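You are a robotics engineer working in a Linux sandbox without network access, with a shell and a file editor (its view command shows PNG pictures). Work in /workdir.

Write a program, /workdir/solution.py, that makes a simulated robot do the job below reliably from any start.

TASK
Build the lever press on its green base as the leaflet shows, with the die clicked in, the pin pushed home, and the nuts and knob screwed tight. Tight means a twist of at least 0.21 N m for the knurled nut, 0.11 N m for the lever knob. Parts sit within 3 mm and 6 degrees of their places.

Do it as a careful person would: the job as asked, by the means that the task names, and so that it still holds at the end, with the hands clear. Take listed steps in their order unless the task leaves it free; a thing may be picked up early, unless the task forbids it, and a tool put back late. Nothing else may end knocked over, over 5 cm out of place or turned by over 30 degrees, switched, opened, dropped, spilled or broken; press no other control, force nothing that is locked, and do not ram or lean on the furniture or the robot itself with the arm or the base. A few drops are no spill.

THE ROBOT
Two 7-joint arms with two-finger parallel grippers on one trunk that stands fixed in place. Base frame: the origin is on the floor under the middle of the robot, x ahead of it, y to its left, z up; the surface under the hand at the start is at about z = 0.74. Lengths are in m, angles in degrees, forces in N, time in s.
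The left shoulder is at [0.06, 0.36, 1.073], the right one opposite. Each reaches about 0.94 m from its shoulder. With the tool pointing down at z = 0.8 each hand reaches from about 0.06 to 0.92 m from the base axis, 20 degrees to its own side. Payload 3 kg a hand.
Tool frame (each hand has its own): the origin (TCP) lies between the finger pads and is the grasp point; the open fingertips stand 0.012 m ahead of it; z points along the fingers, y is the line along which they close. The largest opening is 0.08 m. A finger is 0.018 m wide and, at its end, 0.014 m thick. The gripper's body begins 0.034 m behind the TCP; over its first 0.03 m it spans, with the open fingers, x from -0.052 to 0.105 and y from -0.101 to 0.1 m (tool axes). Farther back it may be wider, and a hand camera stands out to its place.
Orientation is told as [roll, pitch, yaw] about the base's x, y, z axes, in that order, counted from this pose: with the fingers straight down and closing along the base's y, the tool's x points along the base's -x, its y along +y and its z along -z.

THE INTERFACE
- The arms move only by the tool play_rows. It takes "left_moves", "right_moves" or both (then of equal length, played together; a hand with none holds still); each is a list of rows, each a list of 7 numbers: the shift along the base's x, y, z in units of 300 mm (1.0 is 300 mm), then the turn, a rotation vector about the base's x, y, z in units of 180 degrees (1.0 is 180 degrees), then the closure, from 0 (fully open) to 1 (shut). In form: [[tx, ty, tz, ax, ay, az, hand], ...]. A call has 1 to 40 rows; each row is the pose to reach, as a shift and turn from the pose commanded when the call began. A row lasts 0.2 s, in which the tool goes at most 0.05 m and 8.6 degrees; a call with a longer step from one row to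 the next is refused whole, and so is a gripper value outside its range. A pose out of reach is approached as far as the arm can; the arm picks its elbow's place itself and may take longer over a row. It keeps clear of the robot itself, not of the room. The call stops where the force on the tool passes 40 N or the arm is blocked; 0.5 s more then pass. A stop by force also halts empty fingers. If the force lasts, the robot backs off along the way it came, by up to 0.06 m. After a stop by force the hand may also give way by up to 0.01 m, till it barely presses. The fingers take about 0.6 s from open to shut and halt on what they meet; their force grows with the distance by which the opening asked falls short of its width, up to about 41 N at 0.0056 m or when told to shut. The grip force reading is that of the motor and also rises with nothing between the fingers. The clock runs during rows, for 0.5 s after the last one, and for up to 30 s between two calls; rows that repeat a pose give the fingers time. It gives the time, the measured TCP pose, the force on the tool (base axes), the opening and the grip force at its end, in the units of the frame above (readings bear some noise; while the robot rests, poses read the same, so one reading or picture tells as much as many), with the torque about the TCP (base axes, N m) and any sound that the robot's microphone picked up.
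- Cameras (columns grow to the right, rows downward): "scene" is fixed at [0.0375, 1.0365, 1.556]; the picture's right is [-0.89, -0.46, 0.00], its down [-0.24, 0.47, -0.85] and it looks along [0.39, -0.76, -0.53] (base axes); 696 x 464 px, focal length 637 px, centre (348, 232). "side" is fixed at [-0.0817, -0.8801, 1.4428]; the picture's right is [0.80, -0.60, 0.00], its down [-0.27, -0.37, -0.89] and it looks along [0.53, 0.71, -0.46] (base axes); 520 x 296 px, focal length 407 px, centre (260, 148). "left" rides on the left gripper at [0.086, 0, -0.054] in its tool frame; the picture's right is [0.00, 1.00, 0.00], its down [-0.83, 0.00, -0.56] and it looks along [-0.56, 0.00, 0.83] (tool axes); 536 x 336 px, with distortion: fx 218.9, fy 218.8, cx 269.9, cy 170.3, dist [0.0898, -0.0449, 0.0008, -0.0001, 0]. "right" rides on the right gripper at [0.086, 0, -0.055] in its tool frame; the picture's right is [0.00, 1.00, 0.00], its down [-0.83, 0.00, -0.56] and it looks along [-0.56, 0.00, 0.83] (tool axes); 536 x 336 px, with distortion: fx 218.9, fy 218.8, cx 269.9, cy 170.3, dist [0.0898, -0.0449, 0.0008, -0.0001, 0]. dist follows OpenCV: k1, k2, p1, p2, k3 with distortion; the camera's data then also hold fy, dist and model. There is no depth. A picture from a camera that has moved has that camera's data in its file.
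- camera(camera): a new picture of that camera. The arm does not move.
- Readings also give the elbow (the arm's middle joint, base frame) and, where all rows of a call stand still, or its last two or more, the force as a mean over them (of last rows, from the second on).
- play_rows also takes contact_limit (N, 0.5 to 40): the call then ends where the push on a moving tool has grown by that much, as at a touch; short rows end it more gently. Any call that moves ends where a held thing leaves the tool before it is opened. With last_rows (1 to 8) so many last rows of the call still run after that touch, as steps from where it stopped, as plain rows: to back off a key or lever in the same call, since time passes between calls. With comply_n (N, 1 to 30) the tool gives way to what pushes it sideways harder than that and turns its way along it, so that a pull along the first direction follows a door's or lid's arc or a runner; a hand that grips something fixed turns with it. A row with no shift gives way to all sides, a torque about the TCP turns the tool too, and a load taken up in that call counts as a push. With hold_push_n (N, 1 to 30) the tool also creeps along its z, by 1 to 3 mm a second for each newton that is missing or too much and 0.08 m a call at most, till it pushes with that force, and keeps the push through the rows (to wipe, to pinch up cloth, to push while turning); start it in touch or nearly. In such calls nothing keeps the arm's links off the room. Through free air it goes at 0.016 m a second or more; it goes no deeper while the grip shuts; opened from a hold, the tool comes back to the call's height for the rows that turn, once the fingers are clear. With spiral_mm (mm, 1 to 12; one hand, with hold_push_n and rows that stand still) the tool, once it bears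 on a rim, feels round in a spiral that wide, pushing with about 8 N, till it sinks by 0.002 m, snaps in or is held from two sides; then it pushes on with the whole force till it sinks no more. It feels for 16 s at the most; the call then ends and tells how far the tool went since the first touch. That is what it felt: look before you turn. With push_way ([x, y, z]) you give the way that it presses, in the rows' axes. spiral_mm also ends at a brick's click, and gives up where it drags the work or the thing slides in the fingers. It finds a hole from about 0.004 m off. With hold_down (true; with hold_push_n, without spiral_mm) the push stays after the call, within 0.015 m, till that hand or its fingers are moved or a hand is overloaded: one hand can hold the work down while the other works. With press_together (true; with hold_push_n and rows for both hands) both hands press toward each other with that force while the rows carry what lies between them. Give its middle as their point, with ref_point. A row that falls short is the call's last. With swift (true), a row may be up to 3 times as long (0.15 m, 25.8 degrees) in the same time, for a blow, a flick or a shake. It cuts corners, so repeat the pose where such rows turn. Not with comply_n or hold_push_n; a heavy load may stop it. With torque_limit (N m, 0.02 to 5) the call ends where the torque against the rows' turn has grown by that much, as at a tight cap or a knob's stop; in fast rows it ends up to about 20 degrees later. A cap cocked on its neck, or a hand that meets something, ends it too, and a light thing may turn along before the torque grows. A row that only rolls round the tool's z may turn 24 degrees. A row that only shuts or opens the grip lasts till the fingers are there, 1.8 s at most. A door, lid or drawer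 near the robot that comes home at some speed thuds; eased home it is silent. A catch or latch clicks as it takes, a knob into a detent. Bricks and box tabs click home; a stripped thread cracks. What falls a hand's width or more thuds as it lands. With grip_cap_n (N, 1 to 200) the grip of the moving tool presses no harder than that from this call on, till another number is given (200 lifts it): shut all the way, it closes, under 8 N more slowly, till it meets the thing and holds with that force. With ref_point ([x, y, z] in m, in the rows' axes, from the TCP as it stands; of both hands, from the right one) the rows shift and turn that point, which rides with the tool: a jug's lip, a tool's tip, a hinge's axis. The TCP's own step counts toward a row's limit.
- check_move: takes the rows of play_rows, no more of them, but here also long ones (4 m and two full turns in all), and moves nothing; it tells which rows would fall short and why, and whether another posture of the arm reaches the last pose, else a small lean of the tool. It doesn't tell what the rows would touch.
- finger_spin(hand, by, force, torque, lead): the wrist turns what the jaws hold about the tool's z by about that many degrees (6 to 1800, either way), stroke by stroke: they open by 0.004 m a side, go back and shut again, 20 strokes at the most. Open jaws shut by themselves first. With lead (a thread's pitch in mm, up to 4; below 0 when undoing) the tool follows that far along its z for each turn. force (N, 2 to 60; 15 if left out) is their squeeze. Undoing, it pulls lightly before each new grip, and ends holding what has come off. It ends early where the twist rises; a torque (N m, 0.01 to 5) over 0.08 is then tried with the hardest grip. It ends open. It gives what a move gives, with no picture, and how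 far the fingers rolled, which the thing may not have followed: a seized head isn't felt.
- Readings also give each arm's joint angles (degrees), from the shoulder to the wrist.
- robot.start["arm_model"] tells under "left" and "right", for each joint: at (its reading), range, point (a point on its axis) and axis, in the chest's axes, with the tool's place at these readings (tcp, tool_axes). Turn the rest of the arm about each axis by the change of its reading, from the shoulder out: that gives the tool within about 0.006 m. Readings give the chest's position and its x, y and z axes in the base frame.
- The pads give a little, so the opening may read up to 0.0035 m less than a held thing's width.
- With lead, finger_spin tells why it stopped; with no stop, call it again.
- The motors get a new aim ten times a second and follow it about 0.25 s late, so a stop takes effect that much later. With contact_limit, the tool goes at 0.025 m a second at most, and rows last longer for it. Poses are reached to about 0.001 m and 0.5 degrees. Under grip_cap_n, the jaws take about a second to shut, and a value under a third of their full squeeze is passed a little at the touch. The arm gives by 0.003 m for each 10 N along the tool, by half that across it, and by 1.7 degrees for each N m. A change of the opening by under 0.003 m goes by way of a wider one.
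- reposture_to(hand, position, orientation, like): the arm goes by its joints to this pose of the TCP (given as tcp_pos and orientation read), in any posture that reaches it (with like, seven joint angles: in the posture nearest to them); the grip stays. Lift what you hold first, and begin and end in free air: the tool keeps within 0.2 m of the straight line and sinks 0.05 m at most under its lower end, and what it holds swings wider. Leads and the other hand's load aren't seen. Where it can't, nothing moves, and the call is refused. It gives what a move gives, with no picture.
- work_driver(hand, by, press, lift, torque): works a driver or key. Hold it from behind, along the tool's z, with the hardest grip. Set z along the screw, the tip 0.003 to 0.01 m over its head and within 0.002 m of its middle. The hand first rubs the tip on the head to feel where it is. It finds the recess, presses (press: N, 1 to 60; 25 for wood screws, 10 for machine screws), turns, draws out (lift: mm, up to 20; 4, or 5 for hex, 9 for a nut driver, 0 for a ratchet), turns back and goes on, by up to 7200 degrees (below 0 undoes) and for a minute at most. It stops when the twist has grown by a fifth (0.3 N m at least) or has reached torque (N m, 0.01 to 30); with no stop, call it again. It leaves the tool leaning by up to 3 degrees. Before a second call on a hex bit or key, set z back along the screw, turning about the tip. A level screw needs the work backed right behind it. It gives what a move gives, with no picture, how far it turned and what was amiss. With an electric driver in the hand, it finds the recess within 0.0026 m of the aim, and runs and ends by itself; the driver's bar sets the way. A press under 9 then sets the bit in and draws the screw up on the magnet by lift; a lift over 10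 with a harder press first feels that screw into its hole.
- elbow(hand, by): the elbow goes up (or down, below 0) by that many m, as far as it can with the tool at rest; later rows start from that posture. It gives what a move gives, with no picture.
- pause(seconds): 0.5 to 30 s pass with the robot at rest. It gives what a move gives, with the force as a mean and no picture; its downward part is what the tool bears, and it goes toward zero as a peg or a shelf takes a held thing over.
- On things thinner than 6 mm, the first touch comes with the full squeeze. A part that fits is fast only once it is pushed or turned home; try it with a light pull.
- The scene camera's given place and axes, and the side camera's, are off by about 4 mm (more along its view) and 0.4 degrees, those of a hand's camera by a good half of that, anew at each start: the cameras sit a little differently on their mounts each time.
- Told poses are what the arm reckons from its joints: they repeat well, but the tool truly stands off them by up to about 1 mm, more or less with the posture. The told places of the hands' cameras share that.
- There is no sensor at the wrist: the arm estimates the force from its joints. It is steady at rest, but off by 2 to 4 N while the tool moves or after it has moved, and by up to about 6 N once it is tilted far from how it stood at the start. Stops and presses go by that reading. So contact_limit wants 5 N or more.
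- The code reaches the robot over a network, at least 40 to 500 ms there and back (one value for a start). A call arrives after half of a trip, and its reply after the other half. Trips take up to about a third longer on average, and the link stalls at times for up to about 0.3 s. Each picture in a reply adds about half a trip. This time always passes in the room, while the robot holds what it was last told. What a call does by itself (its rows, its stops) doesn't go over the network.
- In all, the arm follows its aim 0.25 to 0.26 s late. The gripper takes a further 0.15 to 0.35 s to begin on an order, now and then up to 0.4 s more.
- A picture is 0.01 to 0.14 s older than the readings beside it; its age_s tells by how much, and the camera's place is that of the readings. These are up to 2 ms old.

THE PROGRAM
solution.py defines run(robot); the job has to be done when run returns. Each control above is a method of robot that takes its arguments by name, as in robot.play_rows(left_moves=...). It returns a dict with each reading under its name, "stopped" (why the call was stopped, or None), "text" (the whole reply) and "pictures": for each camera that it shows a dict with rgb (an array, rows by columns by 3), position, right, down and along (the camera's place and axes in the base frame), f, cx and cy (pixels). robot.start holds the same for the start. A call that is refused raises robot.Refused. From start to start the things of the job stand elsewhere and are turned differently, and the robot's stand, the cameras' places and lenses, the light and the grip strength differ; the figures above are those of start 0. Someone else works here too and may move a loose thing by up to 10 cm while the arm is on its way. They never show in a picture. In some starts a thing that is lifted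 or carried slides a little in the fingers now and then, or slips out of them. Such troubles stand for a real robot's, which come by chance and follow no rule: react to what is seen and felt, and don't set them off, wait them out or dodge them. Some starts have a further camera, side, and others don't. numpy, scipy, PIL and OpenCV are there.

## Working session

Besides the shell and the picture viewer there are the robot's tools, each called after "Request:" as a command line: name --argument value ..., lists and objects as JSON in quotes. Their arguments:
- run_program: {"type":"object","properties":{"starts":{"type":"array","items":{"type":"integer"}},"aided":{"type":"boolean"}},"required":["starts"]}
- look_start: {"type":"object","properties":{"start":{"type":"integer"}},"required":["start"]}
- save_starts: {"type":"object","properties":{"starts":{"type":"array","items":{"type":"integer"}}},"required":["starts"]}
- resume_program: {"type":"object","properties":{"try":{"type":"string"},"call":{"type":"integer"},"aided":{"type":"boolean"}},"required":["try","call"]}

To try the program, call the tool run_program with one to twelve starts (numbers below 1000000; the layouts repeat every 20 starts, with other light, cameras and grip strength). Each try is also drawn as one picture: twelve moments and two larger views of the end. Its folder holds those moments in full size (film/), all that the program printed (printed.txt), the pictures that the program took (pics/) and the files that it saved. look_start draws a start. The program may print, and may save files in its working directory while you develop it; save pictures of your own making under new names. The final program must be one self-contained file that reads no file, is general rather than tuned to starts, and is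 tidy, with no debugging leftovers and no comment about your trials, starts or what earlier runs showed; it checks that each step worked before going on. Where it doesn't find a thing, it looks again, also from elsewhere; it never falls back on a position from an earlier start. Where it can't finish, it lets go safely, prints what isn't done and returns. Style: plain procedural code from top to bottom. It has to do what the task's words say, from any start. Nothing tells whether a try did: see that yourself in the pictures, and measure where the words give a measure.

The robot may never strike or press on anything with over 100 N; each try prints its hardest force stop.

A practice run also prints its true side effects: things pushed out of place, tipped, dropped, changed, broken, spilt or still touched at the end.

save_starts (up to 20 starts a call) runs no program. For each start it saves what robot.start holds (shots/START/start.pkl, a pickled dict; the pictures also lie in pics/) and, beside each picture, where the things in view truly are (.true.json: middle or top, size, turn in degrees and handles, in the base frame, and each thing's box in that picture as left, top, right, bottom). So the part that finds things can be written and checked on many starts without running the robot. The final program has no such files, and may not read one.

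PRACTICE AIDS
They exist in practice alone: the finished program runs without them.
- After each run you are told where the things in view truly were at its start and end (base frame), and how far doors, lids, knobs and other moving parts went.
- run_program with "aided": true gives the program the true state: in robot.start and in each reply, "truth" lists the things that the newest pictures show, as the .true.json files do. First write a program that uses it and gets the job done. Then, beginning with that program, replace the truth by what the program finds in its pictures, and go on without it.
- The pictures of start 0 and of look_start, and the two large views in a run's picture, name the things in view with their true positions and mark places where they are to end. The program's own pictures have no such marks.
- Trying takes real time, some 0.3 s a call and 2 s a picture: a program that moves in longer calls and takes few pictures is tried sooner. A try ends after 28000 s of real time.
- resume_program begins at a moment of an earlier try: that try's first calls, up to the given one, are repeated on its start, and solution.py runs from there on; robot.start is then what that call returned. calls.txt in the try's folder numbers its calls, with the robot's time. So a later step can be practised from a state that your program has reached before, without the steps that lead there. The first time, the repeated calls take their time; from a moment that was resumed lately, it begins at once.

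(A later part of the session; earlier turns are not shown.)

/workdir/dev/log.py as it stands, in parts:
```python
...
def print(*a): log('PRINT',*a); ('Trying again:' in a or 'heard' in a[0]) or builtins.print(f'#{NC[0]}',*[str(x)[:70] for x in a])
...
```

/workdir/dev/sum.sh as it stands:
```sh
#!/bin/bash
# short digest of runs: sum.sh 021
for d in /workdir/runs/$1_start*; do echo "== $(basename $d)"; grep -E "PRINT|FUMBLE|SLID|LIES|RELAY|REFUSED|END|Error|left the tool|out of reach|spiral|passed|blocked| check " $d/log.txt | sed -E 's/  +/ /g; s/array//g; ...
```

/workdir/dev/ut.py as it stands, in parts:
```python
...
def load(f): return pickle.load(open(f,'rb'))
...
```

Request:
run_program --starts '[101,103,106,107,109,110,111,114]'

```text
start 101: the program ran to its end; ended at 1570 s after 1138 calls; force stops 0; side effects: none; picture: runs/029_start101/film.png
truly, at the start (base frame, m): spring seat middle [0.473, 0.119, 0.744], turned -130.0 degrees; return spring middle [0.366, 0.157, 0.757], turned -108.0 degrees; rubber buffer middle [0.458, 0.03, 0.746], turned -56.0 degrees; thick washer middle [0.395, -0.07, 0.76], turned -64.0 degrees; spring seat middle [0.643, 0.161, 0.744], turned -162.0 degrees; return spring middle [0.715, 0.142, 0.757], turned 129.0 degrees; rubber buffer middle [0.576, 0.349, 0.746], turned 78.0 degrees; thick washer middle [0.417, -0.114, 0.76], turned -64.0 degrees; slide bar middle [0.679, 0.286, 0.747], turned 14.0 degrees; punch middle [0.518, 0.214, 0.78], turned -73.0 degrees; press bridge middle [0.687, -0.176, 0.765], turned -176.0 degrees; press lever middle [0.557, -0.299, 0.75], turned -87.0 degrees; pivot pin middle [0.409, 0.093, 0.747], turned -111.0 degrees; nest die middle [0.422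, 0.267, 0.75], turned 154.0 degrees; knurled nut middle [0.679, -0.071, 0.748], turned -161.0 degrees; knurled nut middle [0.39, -0.267, 0.748], turned 7.0 degrees
truly, at the end (base frame, m): spring seat middle [0.595, 0.088, 0.758], turned -139.0 degrees; return spring middle [0.595, -0.008, 0.779], turned -134.0 degrees; rubber buffer middle [0.595, -0.008, 0.816], turned -67.0 degrees; thick washer middle [0.594, 0.088, 0.839], turned -49.0 degrees; spring seat middle [0.595, -0.008, 0.758], turned -144.0 degrees; return spring middle [0.595, 0.087, 0.779], turned 99.0 degrees; rubber buffer middle [0.595, 0.088, 0.816], turned 49.0 degrees; thick washer middle [0.594, -0.008, 0.839], turned -82.0 degrees; slide bar middle [0.595, 0.04, 0.803], turned -90.0 degrees; punch middle [0.595, 0.04, 0.82], turned -84.0 degrees; press bridge middle [0.609, 0.04, 0.848], turned -90.0 degrees; press lever middle [0.583, 0.041, 0.864], turned -91.0 degrees; pivot pin middle [0.628, 0.032, 0.861], turned 167.0 degrees; nest die middle [0.595, 0.04, 0.758], turned 124.0 degrees; knurled nut middle [0.595, -0.008, 0.85], turned 129.0 degrees; knurled nut middle [0.595, 0.088, 0.85], turned -57.0 degrees
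#1138 The press is built.

start 103: the program ran to its end; ended at 2359 s after 1242 calls; force stops 0; side effects: none; picture: runs/029_start103/film.png
truly, at the start (base frame, m): spring seat middle [0.658, 0.371, 0.744], turned -65.0 degrees; return spring middle [0.709, 0.314, 0.757], turned -123.0 degrees; rubber buffer middle [0.5, 0.235, 0.746], turned 23.0 degrees; thick washer middle [0.509, -0.061, 0.76], turned -89.0 degrees; spring seat middle [0.509, 0.429, 0.744], turned 58.0 degrees; return spring middle [0.44, 0.183, 0.757], turned 20.0 degrees; rubber buffer middle [0.773, 0.412, 0.746], turned 108.0 degrees; thick washer middle [0.51, -0.111, 0.76], turned -89.0 degrees; slide bar middle [0.606, 0.24, 0.747], turned -77.0 degrees; punch middle [0.495, 0.177, 0.78], turned -107.0 degrees; press bridge middle [0.597, -0.143, 0.765], turned -90.0 degrees; press lever middle [0.435, -0.027, 0.75], turned -171.0 degrees; pivot pin middle [0.523, -0.001, 0.747], turned -115.0 degrees; nest die middle [0.548, 0.104, 0.75], turned -67.0 degrees; knurled nut middle [0.504, 0.289, 0.748], turned 145.0 degrees; knurled nut middle [0.696, -0.064, 0.748], turned -54.0 degrees
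truly, at the end (base frame, m): spring seat middle [0.645, 0.042, 0.758], turned -120.0 degrees; return spring middle [0.645, 0.137, 0.779], turned -147.0 degrees; rubber buffer middle [0.645, 0.042, 0.816], turned 16.0 degrees; thick washer middle [0.644, 0.138, 0.839], turned -81.0 degrees; spring seat middle [0.645, 0.138, 0.758], turned 34.0 degrees; return spring middle [0.645, 0.042, 0.779], turned -70.0 degrees; rubber buffer middle [0.645, 0.138, 0.816], turned 91.0 degrees; thick washer middle [0.644, 0.042, 0.839], turned -91.0 degrees; slide bar middle [0.645, 0.091, 0.803], turned -91.0 degrees; punch middle [0.645, 0.09, 0.82], turned -113.0 degrees; press bridge middle [0.659, 0.09, 0.848], turned -90.0 degrees; press lever middle [0.633, 0.09, 0.864], turned -91.0 degrees; pivot pin middle [0.678, 0.082, 0.861], turned 166.0 degrees; nest die middle [0.645, 0.09, 0.758], turned -98.0 degrees; knurled nut middle [0.645, 0.138, 0.85], turned 47.0 degrees; knurled nut middle [0.645, 0.042, 0.85], turned -18.0 degrees
#1242 The press is built.

start 106: the program ran to its end; ended at 1612 s after 1150 calls; force stops 0; side effects: none; picture: runs/029_start106/film.png
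truly, at the start (base frame, m): spring seat middle [0.431, 0.187, 0.744], turned 62.0 degrees; return spring middle [0.548, 0.319, 0.757], turned 147.0 degrees; rubber buffer middle [0.567, 0.244, 0.746], turned -95.0 degrees; thick washer middle [0.572, -0.013, 0.76], turned -56.0 degrees; spring seat middle [0.767, 0.209, 0.744], turned -2.0 degrees; return spring middle [0.572, 0.395, 0.757], turned -53.0 degrees; rubber buffer middle [0.695, 0.231, 0.746], turned -20.0 degrees; thick washer middle [0.6, -0.054, 0.76], turned -56.0 degrees; slide bar middle [0.637, 0.286, 0.747], turned -96.0 degrees; punch middle [0.438, 0.082, 0.78], turned -100.0 degrees; press bridge middle [0.744, -0.165, 0.765], turned 103.0 degrees; press lever middle [0.545, -0.204, 0.75], turned 68.0 degrees; pivot pin middle [0.514, 0.093, 0.747], turned -78.0 degrees; nest die middle [0.475, 0.332, 0.75], turned -82.0 degrees; knurled nut middle [0.757, -0.052, 0.748], turned -94.0 degrees; knurled nut middle [0.432, -0.082, 0.748], turned 62.0 degrees
truly, at the end (base frame, m): spring seat middle [0.645, 0.042, 0.758], turned 54.0 degrees; return spring middle [0.645, 0.042, 0.779], turned 116.0 degrees; rubber buffer middle [0.645, 0.138, 0.816], turned -102.0 degrees; thick washer middle [0.644, 0.042, 0.839], turned -74.0 degrees; spring seat middle [0.645, 0.138, 0.758], turned -32.0 degrees; return spring middle [0.645, 0.138, 0.779], turned -94.0 degrees; rubber buffer middle [0.646, 0.042, 0.816], turned 3.0 degrees; thick washer middle [0.644, 0.138, 0.839], turned -32.0 degrees; slide bar middle [0.646, 0.09, 0.803], turned -90.0 degrees; punch middle [0.645, 0.09, 0.82], turned -100.0 degrees; press bridge middle [0.659, 0.09, 0.848], turned -90.0 degrees; press lever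 middle [0.634, 0.09, 0.864], turned -91.0 degrees; pivot pin middle [0.678, 0.082, 0.861], turned 166.0 degrees; nest die middle [0.645, 0.09, 0.758], turned -80.0 degrees; knurled nut middle [0.645, 0.042, 0.85], turned -111.0 degrees; knurled nut middle [0.645, 0.138, 0.85], turned 4.0 degrees
#1150 The press is built.

start 107: the program ran to its end; ended at 2216 s after 1397 calls; force stops 0; side effects: none; picture: runs/029_start107/film.png
truly, at the start (base frame, m): spring seat middle [0.57, -0.034, 0.744], turned 3.0 degrees; return spring middle [0.293, 0.254, 0.757], turned 18.0 degrees; rubber buffer middle [0.377, -0.165, 0.746], turned -93.0 degrees; thick washer middle [0.396, -0.227, 0.76], turned -91.0 degrees; spring seat middle [0.625, 0.083, 0.744], turned 54.0 degrees; return spring middle [0.33, 0.126, 0.757], turned -66.0 degrees; rubber buffer middle [0.53, 0.208, 0.746], turned 81.0 degrees; thick washer middle [0.396, -0.277, 0.76], turned -91.0 degrees; slide bar middle [0.501, 0.099, 0.747], turned 124.0 degrees; punch middle [0.391, -0.004, 0.78], turned -104.0 degrees; press bridge middle [0.578, -0.26, 0.765], turned 15.0 degrees; press lever middle [0.343, -0.397, 0.75], turned 80.0 degrees; pivot pin middle [0.334, -0.026, 0.747], turned -114.0 degrees; nest die middle [0.387, 0.159, 0.75], turned -137.0 degrees; knurled nut middle [0.547, -0.365, 0.748], turned 3.0 degrees; knurled nut middle [0.453, -0.241, 0.748], turned 108.0 degrees
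truly, at the end (base frame, m): spring seat middle [0.495, -0.108, 0.758], turned 54.0 degrees; return spring middle [0.494, -0.108, 0.779], turned 5.0 degrees; rubber buffer middle [0.495, -0.108, 0.816], turned -57.0 degrees; thick washer middle [0.494, -0.012, 0.839], turned -79.0 degrees; spring seat middle [0.495, -0.012, 0.758], turned 21.0 degrees; return spring middle [0.494, -0.012, 0.779], turned -73.0 degrees; thick washer middle [0.494, -0.108, 0.839], turned -103.0 degrees; slide bar middle [0.495, -0.06, 0.803], turned 90.0 degrees; punch middle [0.495, -0.061, 0.82], turned -109.0 degrees; press bridge middle [0.509, -0.06, 0.848], turned -90.0 degrees; press lever middle [0.483, -0.06, 0.864], turned -90.0 degrees; pivot pin middle [0.528, -0.068, 0.861], turned 167.0 degrees; nest die middle [0.495, -0.06, 0.758], turned -84.0 degrees; knurled nut middle [0.495, -0.012, 0.85], turned 2.0 degrees; knurled nut middle [0.495, -0.108, 0.85], turned 10.0 degrees; lever knob middle [0.412, -0.06, 0.884], turned -147.0 degrees
#1397 The press is built.

start 109: the program ran to its end; ended at 1666 s after 1117 calls; force stops 0; side effects: none; picture: runs/029_start109/film.png
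truly, at the start (base frame, m): spring seat middle [0.542, -0.061, 0.744], turned 5.0 degrees; return spring middle [0.605, 0.003, 0.757], turned 4.0 degrees; rubber buffer middle [0.657, 0.195, 0.746], turned 53.0 degrees; thick washer middle [0.521, -0.172, 0.76], turned -108.0 degrees; spring seat middle [0.59, 0.071, 0.744], turned -8.0 degrees; return spring middle [0.504, 0.161, 0.757], turned -81.0 degrees; rubber buffer middle [0.578, 0.196, 0.746], turned -27.0 degrees; thick washer middle [0.506, -0.22, 0.76], turned -108.0 degrees; slide bar middle [0.573, 0.298, 0.747], turned 21.0 degrees; punch middle [0.523, 0.09, 0.78], turned -95.0 degrees; press bridge middle [0.681, -0.179, 0.765], turned 164.0 degrees; press lever middle [0.695, -0.353, 0.75], turned 101.0 degrees; pivot pin middle [0.557, 0.009, 0.747], turned -118.0 degrees; nest die middle [0.796, 0.201, 0.75], turned -20.0 degrees; knurled nut middle [0.674, 0.135, 0.748], turned 45.0 degrees; knurled nut middle [0.763, 0.115, 0.748], turned 30.0 degrees
truly, at the end (base frame, m): spring seat middle [0.695, 0.038, 0.758], turned 3.0 degrees; return spring middle [0.694, -0.059, 0.779], turned 35.0 degrees; rubber buffer middle [0.695, 0.037, 0.816], turned 48.0 degrees; thick washer middle [0.694, 0.038, 0.839], turned -101.0 degrees; spring seat middle [0.695, -0.058, 0.758], turned 15.0 degrees; return spring middle [0.695, 0.037, 0.779], turned -85.0 degrees; rubber buffer middle [0.695, -0.059, 0.816], turned -20.0 degrees; thick washer middle [0.694, -0.058, 0.839], turned -101.0 degrees; slide bar middle [0.695, -0.01, 0.803], turned -90.0 degrees; punch middle [0.695, -0.01, 0.82], turned -101.0 degrees; press bridge middle [0.709, -0.01, 0.848], turned -90.0 degrees; press lever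 middle [0.683, -0.01, 0.864], turned -90.0 degrees; pivot pin middle [0.728, -0.018, 0.861], turned 166.0 degrees; nest die middle [0.695, -0.01, 0.758], turned -2.0 degrees; knurled nut middle [0.695, 0.038, 0.85], turned -48.0 degrees; knurled nut middle [0.695, -0.058, 0.85], turned -122.0 degrees
#1117 The press is built.

start 110: the program ran to its end; ended at 1696 s after 1147 calls; force stops 0; side effects: none; picture: runs/029_start110/film.png
truly, at the start (base frame, m): spring seat middle [0.569, 0.047, 0.744], turned -95.0 degrees; return spring middle [0.541, 0.224, 0.757], turned 158.0 degrees; rubber buffer middle [0.485, -0.036, 0.746], turned -120.0 degrees; thick washer middle [0.362, -0.037, 0.76], turned -89.0 degrees; spring seat middle [0.571, 0.168, 0.744], turned -34.0 degrees; return spring middle [0.285, 0.361, 0.757], turned 147.0 degrees; rubber buffer middle [0.363, 0.347, 0.746], turned 2.0 degrees; thick washer middle [0.363, -0.087, 0.76], turned -89.0 degrees; slide bar middle [0.467, 0.294, 0.747], turned -83.0 degrees; punch middle [0.401, 0.18, 0.78], turned -88.0 degrees; press bridge middle [0.594, -0.069, 0.765], turned -95.0 degrees; press lever middle [0.47, -0.214, 0.75], turned 33.0 degrees; pivot pin middle [0.328, 0.024, 0.747], turned -86.0 degrees; nest die middle [0.372, 0.266, 0.75], turned -77.0 degrees; knurled nut middle [0.403, 0.114, 0.748], turned -173.0 degrees; knurled nut middle [0.645, 0.129, 0.748], turned -72.0 degrees
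truly, at the end (base frame, m): spring seat middle [0.495, 0.042, 0.758], turned 139.0 degrees; return spring middle [0.495, 0.139, 0.779], turned 162.0 degrees; rubber buffer middle [0.495, 0.138, 0.816], turned -146.0 degrees; thick washer middle [0.494, 0.138, 0.839], turned -72.0 degrees; spring seat middle [0.495, 0.138, 0.758], turned -76.0 degrees; return spring middle [0.495, 0.042, 0.779], turned 134.0 degrees; rubber buffer middle [0.495, 0.042, 0.816], turned -16.0 degrees; thick washer middle [0.494, 0.042, 0.839], turned -107.0 degrees; slide bar middle [0.495, 0.09, 0.803], turned -90.0 degrees; punch middle [0.495, 0.09, 0.82], turned -94.0 degrees; press bridge middle [0.509, 0.09, 0.848], turned -90.0 degrees; press lever middle [0.483, 0.091, 0.864], turned -91.0 degrees; pivot pin middle [0.528, 0.083, 0.861], turned 167.0 degrees; nest die middle [0.495, 0.09, 0.758], turned -90.0 degrees; knurled nut middle [0.495, 0.042, 0.85], turned 71.0 degrees; knurled nut middle [0.495, 0.138, 0.85], turned -169.0 degrees
#1147 The press is built.

start 111: the program ran to its end; ended at 1685 s after 1120 calls; force stops 0; side effects: none; picture: runs/029_start111/film.png
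truly, at the start (base frame, m): spring seat middle [0.481, 0.28, 0.744], turned 172.0 degrees; return spring middle [0.555, 0.279, 0.757], turned 70.0 degrees; rubber buffer middle [0.543, 0.135, 0.746], turned -130.0 degrees; thick washer middle [0.549, -0.064, 0.76], turned -124.0 degrees; spring seat middle [0.706, 0.246, 0.744], turned -89.0 degrees; return spring middle [0.577, 0.213, 0.757], turned 21.0 degrees; rubber buffer middle [0.593, 0.422, 0.746], turned 87.0 degrees; thick washer middle [0.521, -0.106, 0.76], turned -124.0 degrees; slide bar middle [0.737, 0.336, 0.747], turned -43.0 degrees; punch middle [0.627, 0.281, 0.78], turned -94.0 degrees; press bridge middle [0.761, -0.107, 0.765], turned 157.0 degrees; press lever middle [0.582, -0.193, 0.75], turned 84.0 degrees; pivot pin middle [0.543, 0.035, 0.747], turned -103.0 degrees; nest die middle [0.493, 0.495, 0.75], turned 30.0 degrees; knurled nut middle [0.79, 0.203, 0.748], turned -101.0 degrees; knurled nut middle [0.639, -0.076, 0.748], turned 123.0 degrees
truly, at the end (base frame, m): spring seat middle [0.695, 0.188, 0.758], turned 161.0 degrees; return spring middle [0.695, 0.188, 0.779], turned 54.0 degrees; rubber buffer middle [0.695, 0.092, 0.816], turned -128.0 degrees; thick washer middle [0.694, 0.188, 0.839], turned -94.0 degrees; spring seat middle [0.695, 0.092, 0.758], turned -77.0 degrees; return spring middle [0.695, 0.092, 0.779], turned -13.0 degrees; rubber buffer middle [0.695, 0.187, 0.816], turned 69.0 degrees; thick washer middle [0.694, 0.092, 0.839], turned -137.0 degrees; slide bar middle [0.695, 0.139, 0.803], turned -89.0 degrees; punch middle [0.695, 0.139, 0.82], turned -111.0 degrees; press bridge middle [0.709, 0.139, 0.848], turned -90.0 degrees; press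 lever middle [0.683, 0.14, 0.864], turned -90.0 degrees; pivot pin middle [0.728, 0.131, 0.861], turned 167.0 degrees; nest die middle [0.695, 0.14, 0.758], turned -12.0 degrees; knurled nut middle [0.695, 0.092, 0.85], turned -96.0 degrees; knurled nut middle [0.695, 0.188, 0.85], turned 52.0 degrees
#1120 The press is built.

start 114: the program ran to its end; ended at 1696 s after 1128 calls; force stops 0; side effects: none; picture: runs/029_start114/film.png
truly, at the start (base frame, m): spring seat middle [0.298, 0.03, 0.744], turned 76.0 degrees; return spring middle [0.638, 0.12, 0.757], turned 89.0 degrees; rubber buffer middle [0.387, -0.075, 0.746], turned -114.0 degrees; thick washer middle [0.358, -0.179, 0.76], turned -93.0 degrees; spring seat middle [0.549, 0.35, 0.744], turned 140.0 degrees; return spring middle [0.632, 0.194, 0.757], turned 103.0 degrees; rubber buffer middle [0.489, 0.134, 0.746], turned -93.0 degrees; thick washer middle [0.355, -0.229, 0.76], turned -93.0 degrees; slide bar middle [0.345, 0.211, 0.747], turned -10.0 degrees; punch middle [0.378, 0.049, 0.78], turned -107.0 degrees; press bridge middle [0.462, -0.193, 0.765], turned -5.0 degrees; press lever middle [0.517, -0.293, 0.75], turned 110.0 degrees; pivot pin middle [0.311, -0.062, 0.747], turned -104.0 degrees; nest die middle [0.383, 0.331, 0.75], turned 135.0 degrees; knurled nut middle [0.58, -0.041, 0.748], turned 132.0 degrees; knurled nut middle [0.289, -0.156, 0.748], turned 60.0 degrees
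truly, at the end (base frame, m): spring seat middle [0.495, -0.058, 0.758], turned 70.0 degrees; return spring middle [0.495, -0.058, 0.779], turned 22.0 degrees; rubber buffer middle [0.495, -0.058, 0.816], turned -126.0 degrees; thick washer middle [0.494, 0.038, 0.839], turned -87.0 degrees; spring seat middle [0.495, 0.038, 0.758], turned 116.0 degrees; return spring middle [0.495, 0.039, 0.779], turned 80.0 degrees; rubber buffer middle [0.495, 0.038, 0.816], turned -109.0 degrees; thick washer middle [0.494, -0.058, 0.839], turned -105.0 degrees; slide bar middle [0.495, -0.01, 0.803], turned 90.0 degrees; punch middle [0.495, -0.01, 0.82], turned -106.0 degrees; press bridge middle [0.509, -0.01, 0.848], turned -90.0 degrees; press lever middle [0.483, -0.01, 0.864], turned -90.0 degrees; pivot pin middle [0.528, -0.018, 0.861], turned 166.0 degrees; nest die middle [0.495, -0.01, 0.758], turned 117.0 degrees; knurled nut middle [0.495, 0.038, 0.85], turned 146.0 degrees; knurled nut middle [0.495, -0.058, 0.85], turned -21.0 degrees
#1128 The press is built.
```

```bash
cd /workdir; dev/sum.sh 029 150 | grep -v "^#[0-9]* *check" | head -90
```

```text
== 029_start101
#883 PLAN pin right RELAY cost 15.4 pick [-193.4 36.3 13.5 69.1 180. ] put [ -6.9 -173.5 13.5 60. 180. ] 
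#1138 PRINT The press is built.
#1138 END cpu 81 t 1570.0
== 029_start103
#108 play l 18 {} t 215.4 [ 4.8 133.5 68.3] [0.0, -0.2, -39.4] Mz -0.15 w 0.0 27.8 stopped in row 12 (left hand): the held thing left the tool; the co
#108 PRINT Trying again: the seat slipped out of the fingers
#144 LIES seat 4 views at [ 6.6 170.2 3.8] score 0.83 (([ 6.4, 169.9, 4.3]), ([-0., 0.]), 0) [] 8 s
#240 play l 13 {} t 507.1 [ 0.1 -1. 134.4] [0.1, -0.1, -90.2] Mz 0.13 w 0.0 27.9 stopped in row 13 (left hand): the held thing left the tool; the comm
#240 PRINT Trying again: the bar slipped out of the fingers
#323 play l 4 {} t 690.4 [ 15.6 -35.7 166.5] [-0.1, -0.1, 0.0] Mz 0.11 w 0.0 18.6 stopped in row 3 (left hand): the held thing left the tool; the comm
#323 PRINT Trying again: the bridge slipped out of the fingers
#361 LIES bridge 4 views at [ -23.9 -124.2 25. ] score 0.80 (([ -23.9, -124.2, 24.8]), ([58.8, 0. ]), 0) [] 80 s
#372 play r 16 {} t 834.9 [ 7.2 -98.3 131.5] [0.1, 0.1, 32.0] Mz 0.07 w 0.0 20.6 stopped in row 10 (right hand): the held thing left the tool; the com
#372 PRINT Trying again: the bridge slipped out of the fingers
#408 LIES bridge 4 views at [ -18.3 -123.9 25. ] score 0.81 (([ -18.4, -123.8, 25. ]), ([55.3, 0. ]), 0) [] 79 s
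#720 PRINT Trying again: the nut is not where it was seen
#755 LIES nut 4 views at [ 92.8 -151.4 8. ] score 0.88 (([ 92.5, -151.2, 8.5]), ([-0., 0.]), 0) [] 11 s
#1242 PRINT The press is built.
#1242 END cpu 424 t 2359.0
== 029_start106
#86 play l 20 {} t 130.5 [-43.7 36. 129.8] [-0.3, 0.2, -54.4] Mz 0.03 w 0.0 22.2 stopped in row 20 (left hand): the held thing left the tool; the comm
#86 PRINT Trying again: the die slipped out of the fingers
#122 LIES die 4 views at [-76.3 44.1 9.9] score 0.89 (([-76.2, 44.2, 10. ]), ([-0., 0.]), 0) [] 8 s
#197 SLID spring [-0. 0.1 15.7 0. 0.3] near [-0. 0.1 15.7 0. ] scores 0.57 0.48 w 16.7
#197 PRINT Trying again: the spring sits askew in the fingers
#891 PLAN pin left RELAY cost 20.7 pick [-127.4 -15. 13.5 -77.1 180. ] put [-39.1 189.1 13.5 -30. 180. ] 
#1150 PRINT The press is built.
#1150 END cpu 103 t 1611.8
== 029_start107
#1062 PLAN pin left RELAY cost 15.7 pick [-169.1 17.6 13.5 -113.8 180. ] put [-10.4 144.1 13.5 -60. 180. ] 
#1397 PRINT The press is built.
#1397 END cpu 89 t 2216.2
== 029_start109
#826 PLAN pin right RELAY cost 17.0 pick [-147.1 3.1 13.5 62.4 180. ] put [ -70.8 -201.7 13.5 30. 180. ] 
#891 PRINT Trying again: the knob is not where it was seen
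#926 LIES knob 4 views at [-194.2 -4.7 18. ] score 0.89 (([-194.1, -4.8, 17.9]), ([0., 0.]), 0) [] 5 s
#1117 PRINT The press is built.
#1117 END cpu 87 t 1666.2
== 029_start110
#382 PRINT Trying again: the nut is not where it was seen
#417 LIES nut 4 views at [116.1 119.5 8. ] score 0.85 (([116.5, 118.8, 8.1]), ([0., 0.]), 0) [] 10 s
#967 SLID knob [-0. 0.1 4.3 0. 0.1] near [-0. 0.1 4.3 0. ] scores 0.52 0.52 w 28.3
#1147 PRINT The press is built.
#1147 END cpu 122 t 1695.7
== 029_start111
#163 PRINT Trying again: the spring is not where it was seen
#198 LIES spring 4 views at [-116.6 149.1 17. ] score 0.67 (([-115.8, 149.2, 17.1]), ([-0., 0.]), 0) [] 8 s
#314 PLAN bridge right RELAY cost 3.3 pick [ 58.6 -264.6 40. 67.2 180. ] put [-155.3 -54.9 40. 90. 180. ] 
#1120 PRINT The press is built.
#1120 END cpu 101 t 1684.5
== 029_start114
#152 PRINT Trying again: the spring is not where it was seen
#188 LIES spring 4 views at [ 87.3 190. 17. ] score 0.66 (([ 87.6, 190.3, 17.3]), ([-0.1, 0. ]), 0) [] 8 s
#315 PLAN nut left RELAY cost 5.2 pick [ 85.6 -31.1 17. -166. 180. ] put [-15.8 145.3 17. -58. 180. ] 
#1128 PRINT The press is built.
#1128 END cpu 100 t 1696.0
```

```bash
cd /workdir && for d in runs/029_*; do echo "== $d"; grep -E "TWIST|CHECK (nut|knob|pin)|crack" $d/log.txt | awk '{ if ($2=="TWIST") printf "%s:%s/%s ", $3,$5,$7; else print "F?", $3,$4,$6 }' ; grep TWIST $d/log.txt | awk '{print $9}' | sed -n '1p;$p' | tr '\n' ' '; grep -E " idle" $d/log.txt | awk '{s+=$5;n++} END {print "idle mean", s/n}'; done
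```

```text
== runs/029_start101
120:0.26/0.33 120:0.27/0.38 120:0.26/0.36 120:0.29/0.41 F? nut 0.0 0.77
120:0.07/0.18 120:0.05/0.14 120:0.09/0.24 F? nut 0.0 0.79
F? pin 0.0 0.61
60:0.17/0.25 60:0.28/0.33 60:0.19/0.26 F? knob 0.0 0.54
F? pin 0.0 0.61
21.1 20.8 idle mean 0.001
== runs/029_start103
120:0.28/0.45 120:0.26/0.44 120:0.22/0.41 F? nut 0.0 0.79
F? nut None 0.13
120:0.35/0.55 120:0.29/0.47 120:0.30/0.48 F? nut 0.0 0.79
F? pin 0.0 0.61
60:0.31/0.38 60:0.34/0.41 60:0.39/0.45 F? knob 0.0 0.78
F? pin 0.0 0.61
36.2 20.7 idle mean 0.0233333
== runs/029_start106
120:0.25/0.34 120:0.27/0.38 120:0.24/0.37 F? nut 0.0 0.81
120:0.16/0.30 120:0.13/0.26 120:0.20/0.34 F? nut 0.0 0.80
F? pin 0.0 0.63
60:0.32/0.37 60:0.34/0.39 60:0.30/0.41 F? knob 0.0 0.75
F? pin 0.0 0.68
29.5 18.9 idle mean 0.0611111
== runs/029_start107
120:0.10/0.18 120:0.17/0.27 120:0.09/0.20 120:0.19/0.29 120:0.16/0.29 F? nut 0.0 0.80
120:0.16/0.25 120:0.15/0.23 120:0.18/0.29 120:0.18/0.25 120:0.17/0.28 F? nut 0.0 0.78
F? pin 0.0 0.68
60:0.10/0.13 60:0.16/0.20 60:0.35/0.40 60:0.38/0.42 60:0.34/0.39 F? knob 0.0 0.76
F? pin 0.0 0.69
22.3 21.6 idle mean 0.05
== runs/029_start109
120:0.08/0.17 120:0.07/0.19 120:0.06/0.15 F? nut 0.0 0.87
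120:0.06/0.16 120:0.05/0.18 120:0.02/0.13 F? nut 0.0 0.86
F? pin 0.0 0.67
F? knob None 0.03
60:0.33/0.42 60:0.38/0.45 60:0.42/0.48 F? knob 0.0 0.75
F? pin 0.0 0.65
24.7 21.8 idle mean -0.06
== runs/029_start110
F? nut None 0.16
120:0.17/0.32 120:0.16/0.29 120:0.22/0.40 F? nut 0.0 0.82
120:0.20/0.36 120:0.08/0.23 120:0.11/0.24 F? nut 0.0 0.81
F? pin 0.0 0.67
60:0.24/0.30 60:0.24/0.34 60:0.15/0.26 F? knob 0.0 0.45
F? pin 0.0 0.67
30.1 17.6 idle mean -0.0588889
== runs/029_start111
120:0.20/0.35 120:0.23/0.39 120:0.22/0.37 F? nut 0.0 0.79
120:0.21/0.37 120:0.23/0.38 120:0.21/0.35 F? nut 0.0 0.77
F? pin 0.0 0.59
60:0.32/0.39 60:0.34/0.38 60:0.32/0.36 F? knob 0.0 0.66
F? pin 0.0 0.58
32.2 18.5 idle mean -0.00666667
== runs/029_start114
120:0.09/0.24 120:0.10/0.27 120:0.09/0.24 F? nut 0.0 0.80
120:0.01/0.17 120:0.01/0.13 120:0.03/0.14 F? nut 0.0 0.80
F? pin 0.0 0.57
60:0.45/0.53 60:0.49/0.60 60:0.38/0.46 F? knob 0.0 0.73
F? pin 0.0 0.53
28.6 20.4 idle mean -0.06
```

```bash
cd /workdir && for d in runs/029_*; do echo "== $d"; grep -E "TWIST| idle|CHECK (nut|knob)" $d/log.txt | awk '{ if ($2=="TWIST") printf "T%s/%s(F%d) ", $5,$7,$9; else if ($2=="idle") printf "i%s:%s ", $3,$5; else print "|", $3,$4 }' ; done; cat dev/tight.py
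```

```text
== runs/029_start101
i-200:0.13 T0.26/0.33(F21) i-120:0.14 T0.27/0.38(F21) i-120:0.15 T0.26/0.36(F20) i-120:0.12 T0.29/0.41(F20) | nut 0.0
i-200:-0.09 T0.07/0.18(F20) i-120:-0.07 T0.05/0.14(F21) i-120:-0.09 T0.09/0.24(F20) | nut 0.0
i-200:-0.11 T0.17/0.25(F20) i-60:-0.12 T0.28/0.33(F20) i-60:-0.05 T0.19/0.26(F20) | knob 0.0
== runs/029_start103
i-190:0.01 T0.28/0.45(F36) i-119:-0.01 T0.26/0.44(F36) i-119:0.01 T0.22/0.41(F36) | nut 0.0
| nut None
i-181:0.06 T0.35/0.55(F35) i-120:0.05 T0.29/0.47(F36) i-120:0.04 T0.30/0.48(F35) | nut 0.0
i-200:0.03 T0.31/0.38(F22) i-60:0.02 T0.34/0.41(F21) i-60:0.00 T0.39/0.45(F20) | knob 0.0
== runs/029_start106
i-200:0.09 T0.25/0.34(F29) i-120:0.11 T0.27/0.38(F29) i-120:0.11 T0.24/0.37(F29) | nut 0.0
i-200:0.03 T0.16/0.30(F28) i-120:0.02 T0.13/0.26(F29) i-120:-0.01 T0.20/0.34(F29) | nut 0.0
i-200:0.06 T0.32/0.37(F18) i-60:0.10 T0.34/0.39(F18) i-60:0.04 T0.30/0.41(F18) | knob 0.0
== runs/029_start107
i-200:-0.01 T0.10/0.18(F22) i-120:-0.00 T0.17/0.27(F21) i-120:0.04 T0.09/0.20(F22) i-120:-0.03 T0.19/0.29(F21) i-120:0.07 T0.16/0.29(F21) | nut 0.0
i-200:0.03 T0.16/0.25(F22) i-120:0.11 T0.15/0.23(F22) i-120:0.07 T0.18/0.29(F21) i-120:0.08 T0.18/0.25(F22) i-120:0.05 T0.17/0.28(F22) | nut 0.0
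i-200:0.05 T0.10/0.13(F22) i-60:0.05 T0.16/0.20(F21) i-60:0.08 T0.35/0.40(F21) i-60:0.09 T0.38/0.42(F21) i-60:0.07 T0.34/0.39(F21) | knob 0.0
== runs/029_start109
i-200:-0.10 T0.08/0.17(F24) i-120:-0.10 T0.07/0.19(F25) i-120:-0.14 T0.06/0.15(F25) | nut 0.0
i-200:-0.14 T0.06/0.16(F24) i-120:-0.12 T0.05/0.18(F25) i-120:-0.12 T0.02/0.13(F25) | nut 0.0
| knob None
i-200:0.02 T0.33/0.42(F21) i-60:0.06 T0.38/0.45(F22) i-60:0.10 T0.42/0.48(F21) | knob 0.0
== runs/029_start110
| nut None
i-200:-0.03 T0.17/0.32(F30) i-120:-0.11 T0.16/0.29(F29) i-120:-0.06 T0.22/0.40(F29) | nut 0.0
i-194:-0.00 T0.20/0.36(F30) i-121:-0.05 T0.08/0.23(F30) i-120:-0.06 T0.11/0.24(F30) | nut 0.0
i-200:-0.07 T0.24/0.30(F16) i-60:-0.07 T0.24/0.34(F17) i-60:-0.08 T0.15/0.26(F17) | knob 0.0
== runs/029_start111
i-195:-0.01 T0.20/0.35(F32) i-120:-0.03 T0.23/0.39(F31) i-120:0.01 T0.22/0.37(F32) | nut 0.0
i-192:-0.00 T0.21/0.37(F31) i-120:0.01 T0.23/0.38(F32) i-120:-0.04 T0.21/0.35(F32) | nut 0.0
i-200:-0.01 T0.32/0.39(F19) i-60:-0.00 T0.34/0.38(F18) i-60:0.01 T0.32/0.36(F18) | knob 0.0
== runs/029_start114
i-200:-0.13 T0.09/0.24(F28) i-120:-0.11 T0.10/0.27(F32) i-120:-0.13 T0.09/0.24(F29) | nut 0.0
i-200:-0.20 T0.01/0.17(F32) i-120:-0.18 T0.01/0.13(F32) i-120:-0.16 T0.03/0.14(F33) | nut 0.0
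i-200:0.09 T0.45/0.53(F19) i-60:0.14 T0.49/0.60(F20) i-60:0.14 T0.38/0.46(F20) | knob 0.0
import pickle
def run(robot):
    state.update({"robot": robot, "readings": dict(robot.start), "heard": "", "bench": 739.5, "load": None, 'things':[],
                  "last seen": {}, "jaws": dict.fromkeys(HANDS, WIDE), "mount": dict.fromkeys(HANDS, NOMINAL_MOUNT)})
    call('pause',seconds=0.5)
    state["aim"] = {hand: tool(hand) for hand in HANDS}
    B=np.array((495.2,40.2,739.5)); hand='left'; place=(0,48,102); width=27.4
    def at(y): return tool_at(B+place+UP*18,y)
    state['jaws'][hand]=width+5.5
    travel(hand,backed_off(at(-95),70)); move_freely(hand,at(-95),step=10)
    def nut():
        T=[t for t in robot.camera(camera=hand).get('truth',[]) if t['name'].endswith('nut') and size(np.array(t['centre'])[:2]*1000-(B+place)[:2])<10]
        return T[0]['yaw']%360 if T else None
    def stroke(a,b,step,cap=200,shut=True,**k):
        jaws(hand,width+5.5); move_freely(hand,at(a))
        if shut:
            state['jaws'][hand]=0; play(hand,[state['aim'][hand]]*3,grip_cap_n=cap)
        return turn_about(hand,at(0)[:3,3],a-b,step=step,**k)
    def loosen():
        for _ in range(6):
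            if nut()>205: break
            stroke(-140,-100,20)
        if nut()<205: print('not loose',nut())
    def stepped(a,b,step,hold):
        stroke(a,a-1,3); P=[p for y in np.arange(a,b,-step) for p in [at(y)]*hold]
        for k in range(0,len(P),40): play(hand,P[k:k+40])
    def off(a,b,step,by):
        jaws(hand,width+5.5); move_freely(hand,at(a)@frame(z=by[3])); jaws(hand,0)
        play(hand,[at(y)@frame(by[0],by[1],by[2]+by[3]) for y in np.arange(a,b,-step)])
    for name,f in [('fast8',lambda: stroke(-95,-195,8)),('fast20',lambda: stroke(-95,-195,20)),('slow3',lambda: stroke(-95,-195,3)),('slow1',lambda: stepped(-95,-185,1,1)),
                   ('step3x3',lambda: stepped(-95,-185,3,3)),('step6x3',lambda: stepped(-95,-185,6,3)),('x+2',lambda: off(-95,-195,3,(2,0,0,0))),('y+3',lambda: off(-95,-195,3,(0,3,0,0))),
                   ('low4',lambda: off(-95,-195,3,(0,0,0,4))),('high3',lambda: off(-95,-195,3,(0,0,0,-3)))]:
        loosen(); out=[]
        for k in range(3): f(); out.append(nut())
        print(name,out)
    D=[]
    for rep in range(8):
        loosen(); stroke(-92,-95,3); n0=nut()
        for y in np.arange(-97,-150,-2.5):
            r=play(hand,[at(y)]); D.append((rep,n0,yaw_of(tool(hand)),opening(hand),r[hand+'_moment'][2],nut() if rep<8 else 0))
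    pickle.dump(D,open('D.pkl','wb'))
    jaws(hand,width+5.5); move_freely(hand,backed_off(state['aim'][hand],70))
```

```bash
cd /workdir && grep -n "torque_limit" runs/029_start114/log.txt | sed -E 's/  +/ /g' | awk '{print $1,$3,$4,$(NF>30?22:NF)}' | head -3; grep "torque_limit" runs/029_start114/log.txt | sed -E 's/  +/ /g; s/\{.*\} t [0-9.]+//' | cut -c1-190 | head -26
```

```text
180:#418 l 12 31.6
181:#423 l 12 30.7
182:#428 l 12 31.0
#418 play l 12  [ 1.2 47.9 125.4] [-0.2, 0.1, 178.7] F [5.1, 1.4, 0.3] Mz -0.08 w 27.1 31.6
#423 play l 12  [ 1.2 47.9 124.9] [0.1, 0.3, 178.5] F [4.9, 0.1, -0.2] Mz -0.08 w 26.2 30.7
#428 play l 12  [ 1.7 47.9 123.6] [-0.1, 0.1, 178.3] F [6.3, 0.3, 0.1] Mz -0.15 w 27.1 31.0
#433 play l 12  [ 1.1 47.9 123.1] [-0.1, 0.0, 178.4] F [5.4, -1.4, -1.1] Mz -0.12 w 26.2 28.6
#438 play l 12  [ 1. 47.8 122.2] [-0.1, 0.0, 178.3] F [4.7, -1.4, 0.6] Mz -0.13 w 27.1 31.3
#443 play l 12  [ 1.4 47.9 121.9] [-0.1, 0.1, 178.5] F [4.5, -0.4, -0.5] Mz -0.16 w 26.2 29.3
#448 play l 12  [ 1.1 47.9 121. ] [-0.1, -0.1, 178.2] F [4.6, -0.2, 0.4] Mz -0.16 w 27.1 31.7
#453 play l 12  [ 0.8 47.9 120.5] [0.1, -0.2, 178.3] F [3.5, -0.1, 0.3] Mz -0.09 w 26.2 29.3
#458 play l 12  [ -0.7 47.9 120. ] [0.0, 0.0, 178.8] F [-1.9, 2.7, 2.2] Mz 0.19 w 27.1 31.1
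#662 play l 12  [ 0.5 -48.1 125.4] [0.0, 0.0, 170.5] F [3.0, -2.4, 0.0] Mz -0.19 w 26.2 31.9
#667 play l 12  [ 0.3 -48.3 124.4] [0.2, 0.0, 171.0] F [1.2, -2.0, 0.4] Mz -0.12 w 27.3 31.2
#672 play l 12  [ 0.6 -48.2 124.1] [-0.1, 0.1, 170.9] F [3.7, -2.8, -0.1] Mz -0.14 w 26.2 29.6
#677 play l 12  [ 0.4 -47.9 123. ] [0.0, 0.1, 170.5] F [2.9, -3.6, 0.4] Mz -0.03 w 27.1 31.5
#682 play l 12  [ 1. -48.1 122.7] [0.0, 0.0, 170.7] F [1.9, -3.6, 0.1] Mz -0.13 w 26.2 29.3
#687 play l 12  [ 0.8 -48. 122.1] [0.0, 0.1, 170.5] F [2.6, -3.9, 0.6] Mz -0.27 w 27.1 30.9
#692 play l 12  [ 0.8 -48. 121.2] [0.0, 0.0, 170.8] F [4.6, -4.1, -0.1] Mz -0.12 w 26.2 29.9
#697 play l 12  [ 0.3 -47.9 120.4] [0.1, -0.1, 170.7] F [-0.5, -3.1, 1.0] Mz -0.03 w 27.1 31.5
#702 play l 12  [ -0.3 -48.1 120.7] [0.1, 0.0, 170.8] F [-0.7, -2.9, 2.0] Mz -0.17 w 26.6 30.9
#958 play r 12  [-82.6 -1.1 154.7] [0.4, 0.0, -10.4] F [3.5, -0.8, -1.1] Mz 0.13 w 29.0 20.1
#963 play r 12  [-83. -1. 154.3] [0.4, 0.1, -10.3] F [1.2, -0.7, 0.0] Mz 0.18 w 29.0 19.0
#968 play r 12  [-82.3 -0.7 153.6] [0.0, -0.1, -10.7] F [2.7, -1.9, 1.9] Mz 0.04 w 29.0 18.7
#973 play r 12  [-83. -1.1 153.1] [0.0, -0.3, -10.4] F [4.0, -0.9, 1.2] Mz 0.14 w 29.0 19.8
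#978 play r 12  [-82.3 -1.3 152.8] [-0.1, -0.2, -10.4] F [5.8, -1.7, 1.0] Mz 0.07 w 28.6 19.5
#983 play r 12  [-82.9 -0.8 152. ] [-0.3, -0.1, -10.7] F [4.7, -0.8, 1.7] Mz 0.12 w 29.1 18.8
#988 play r 12  [-82.4 -1.1 151.9] [-0.1, 0.0, -10.5] F [5.2, 0.8, 2.1] Mz 0.17 w 29.0 19.0
#993 play r 12  [-82.5 -1.2 151.1] [0.0, -0.1, -10.4] F [3.2, -1.1, 0.3] Mz 0.32 w 28.8 19.4
```

```bash
cd /workdir && ls runs/027_start73 | grep -v pkl; ls /tmp/src_*; grep -n -i "pin" runs/027_start73/log.txt | cut -c1-220 | head; grep -A14 "PLAN pin" runs/029_start110/log.txt | sed -E 's/  +/ /g' | cut -c1-200; python - <<'E'
import json,glob
for f in sorted(glob.glob('shots/0/pics/*.true.json'))[:1]:
    d=json.load(open(f))
    d=d if isinstance(d,list) else d.get('things',d)
    for t in d:
        if 'pin' in t['name'] or 'lever' in t['name']: print(t)
E
```

```text
calls.txt
film
film.png
log.txt
pics
printed.txt
solution.py
/tmp/src_v1:
a_head.py
b_kit.py
c_vision.py
d_calib.py
e_find.py
f_robot.py
g_plan.py
h_survey.py
i_handle.py
j_fit.py

/tmp/src_v2a:
a_head.py
b_kit.py
c_vision.py
d_calib.py
e_find.py
f_robot.py
g_plan.py
h_survey.py
i_handle.py
j_fit.py

/tmp/src_v2b:
a_head.py
b_kit.py
c_vision.py
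d_calib.py
e_find.py
f_robot.py
g_plan.py
h_survey.py
i_handle.py
j_fit.py

/tmp/src_v3:
a_head.py
b_kit.py
c_vision.py
d_calib.py
e_find.py
f_robot.py
g_plan.py
h_survey.py
i_handle.py
j_fit.py

/tmp/src_v3b:
a_head.py
b_kit.py
c_vision.py
d_calib.py
e_find.py
f_robot.py
g_plan.py
h_survey.py
i_handle.py
j_fit.py

/tmp/src_v4a:
a_head.py
b_kit.py
c_vision.py
d_calib.py
e_find.py
f_robot.py
g_plan.py
h_survey.py
i_handle.py
j_fit.py
84:#372 PLAN pin left final cost 13.1 pick [-124.  -124.2   13.8  -90.5  180. ] put [ 35.3 -25.9 127.2 -89.9 168. ] gripcost 0.0 0.1 s [ 12.   1.  11. 143. -36.  17.  56.]
85:#374 PRINT Trying again: the pin is not where it was seen
87:#385   CHECK pin None home 0.10 [ 0.8  0.1  0.1  0.   0.  -0.1] raised 0.16 [  0.3 -26.2  -0.1] [[-175.0, -99.0, 8.0, -96.0, 90]]
88:#409 LIES pin 4 views at [-175.2  -98.7    7. ] score 0.74 (array([-174.5,  -98.6,    7.9]), array([-2.8,  0. ]), 0) [[-175.0, -99.0, 8.0, -96.0, 90]] 10 s
89:#410 PLAN pin left final cost 13.1 pick [-175.4 -116.9   13.9  -92.8  180. ] put [ 35.3 -25.9 127.2 -89.9 168. ] gripcost 0.0 0.1 s [ 16.  12.  26. 140. -21.  30. 110.]
94:#420   held pin [0. 0. 0. 0. 0.] near [ 0. -0.  0.  0.] scores 0.85 0.85 w 14.6 (array([0.5, 0.6, 0. ]), 90)
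97:#424   held pin [0. 0. 0. 0. 0.] near [-0.  0.  0.  0.] scores 0.79 0.81 w 14.6 (array([-0.2, -0.3, -0.8]), 90)
104:#439   CHECK pin 0.0 home 0.54 [-0.1  0.2 -0.2  0.   0.  -0.2] raised 0.37 [-0.2 -2.6 -0.1] [[34.0, -7.0, 122.0, 98.0, 92]]
134:#633   CHECK pin 0.0 home 0.52 [-0.6 -0.7 -0.2  0.   0.   0. ] raised 0.35 [-0.9 -2.9  0.1] [[33.0, -7.0, 122.0, 13.0, 93]]
#927 PLAN pin right final cost 13.3 pick [-165.8 -84.7 13.5 94. 180. ] put [ 35.2 -26. 127.2 90. 168. ] gripcost 0.0 0.1 s [ 77. 11. -25. 127. -30. 30. 77.]
#930 play r 3 {'contact_limit': 12} t 1367.2 [-165.5 -84.5 41.9] [0.1, 0.1, 94.0] F [0.0, 0.3, -1.6] Mz -0.12 w 29.4 0.2
#932 play r 5 {'contact_limit': 8} t 1370.0 [-165.3 -84.2 13.4] [-0.2, -0.1, 93.7] F [0.1, 1.3, -1.9] Mz -0.07 w 29.4 0.1
#934 took [-0.1 0. 0.5 0. 0.1 0. ] w 14.7 scores [np.float64(0.68), np.float64(0.73), np.float64(0.74)] []
#935 play r 2 {'contact_limit': 15} t 1373.1 [-165.4 -84.8 29.9] [-0.1, -0.1, 93.7] F [-1.6, 0.4, -2.9] Mz -0.24 w 14.7 29.6
#936 held pin [0. 0. 0. 0. 0.] near [ 0. 0. 0. -0.] scores 0.79 0.79 w 14.7
#936 way 13 z [32, 101, 103, 106, 145, 146, 151, 153] 0.2 s
#938 play r 2 {'contact_limit': 15} t 1379.3 [ 35.7 -63.3 135.9] [12.1, -0.4, 89.9] F [-0.4, 0.3, -4.3] Mz 0.03 w 14.7 30.0
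#939 held pin [0. 0. 0. 0. 0.] near [ 0. 0. 0.1 -0. ] scores 0.73 0.73 w 14.7
#940 lineup [ 0.1 -0.1 0.3 0. 0. -0. ] 0.75
#941 play r 20 {'contact_limit': 6} t 1385.9 [ 35.3 -34. 127.5] [12.1, -0.4, 89.9] F [0.3, 1.4, -3.4] Mz 0.04 w 14.7 29.8
#942 play r 6 {'contact_limit': 6} t 1387.7 [ 35. -26.2 127.8] [12.1, -0.4, 89.9] F [-3.2, 0.1, -2.6] Mz 0.06 w 14.7 30.0
#946 play r 2 {'contact_limit': 10} t 1395.0 [ 34.2 -50.9 127. ] [0.2, 0.1, 89.7] F [-0.7, -0.4, -2.5] Mz -0.15 w 1.4 0.0
#947 play r 13 {'contact_limit': 7} t 1398.3 [ 33.9 -43.2 127.7] [0.0, -0.1, 90.0] F [0.7, -1.8, -2.6] Mz -0.08 w 1.4 0.0 stopped in row 13 (right hand): the force on the tool changed by as much as wa
#951 CHECK pin 0.0 home 0.67 [-0.5 -0.3 -0.3 0. -0. 0. ] raised 0.64 [-0.4 -1.3 -0.3] []
{'name': 'press lever', 'centre': [0.66, -0.229, 0.75], 'size': [0.028, 0.162, 0.02], 'yaw': -97.0, 'tilt': 0, 'foot_top_z': [0.74, 0.76], 'box': [-16, 146, 37, 219]}
{'name': 'pivot pin', 'centre': [0.474, 0.045, 0.747], 'size': [0.014, 0.016, 0.053], 'yaw': -114.0, 'tilt': 90, 'foot_top_z': [0.74, 0.754], 'box': [91, 76, 133, 97]}
```

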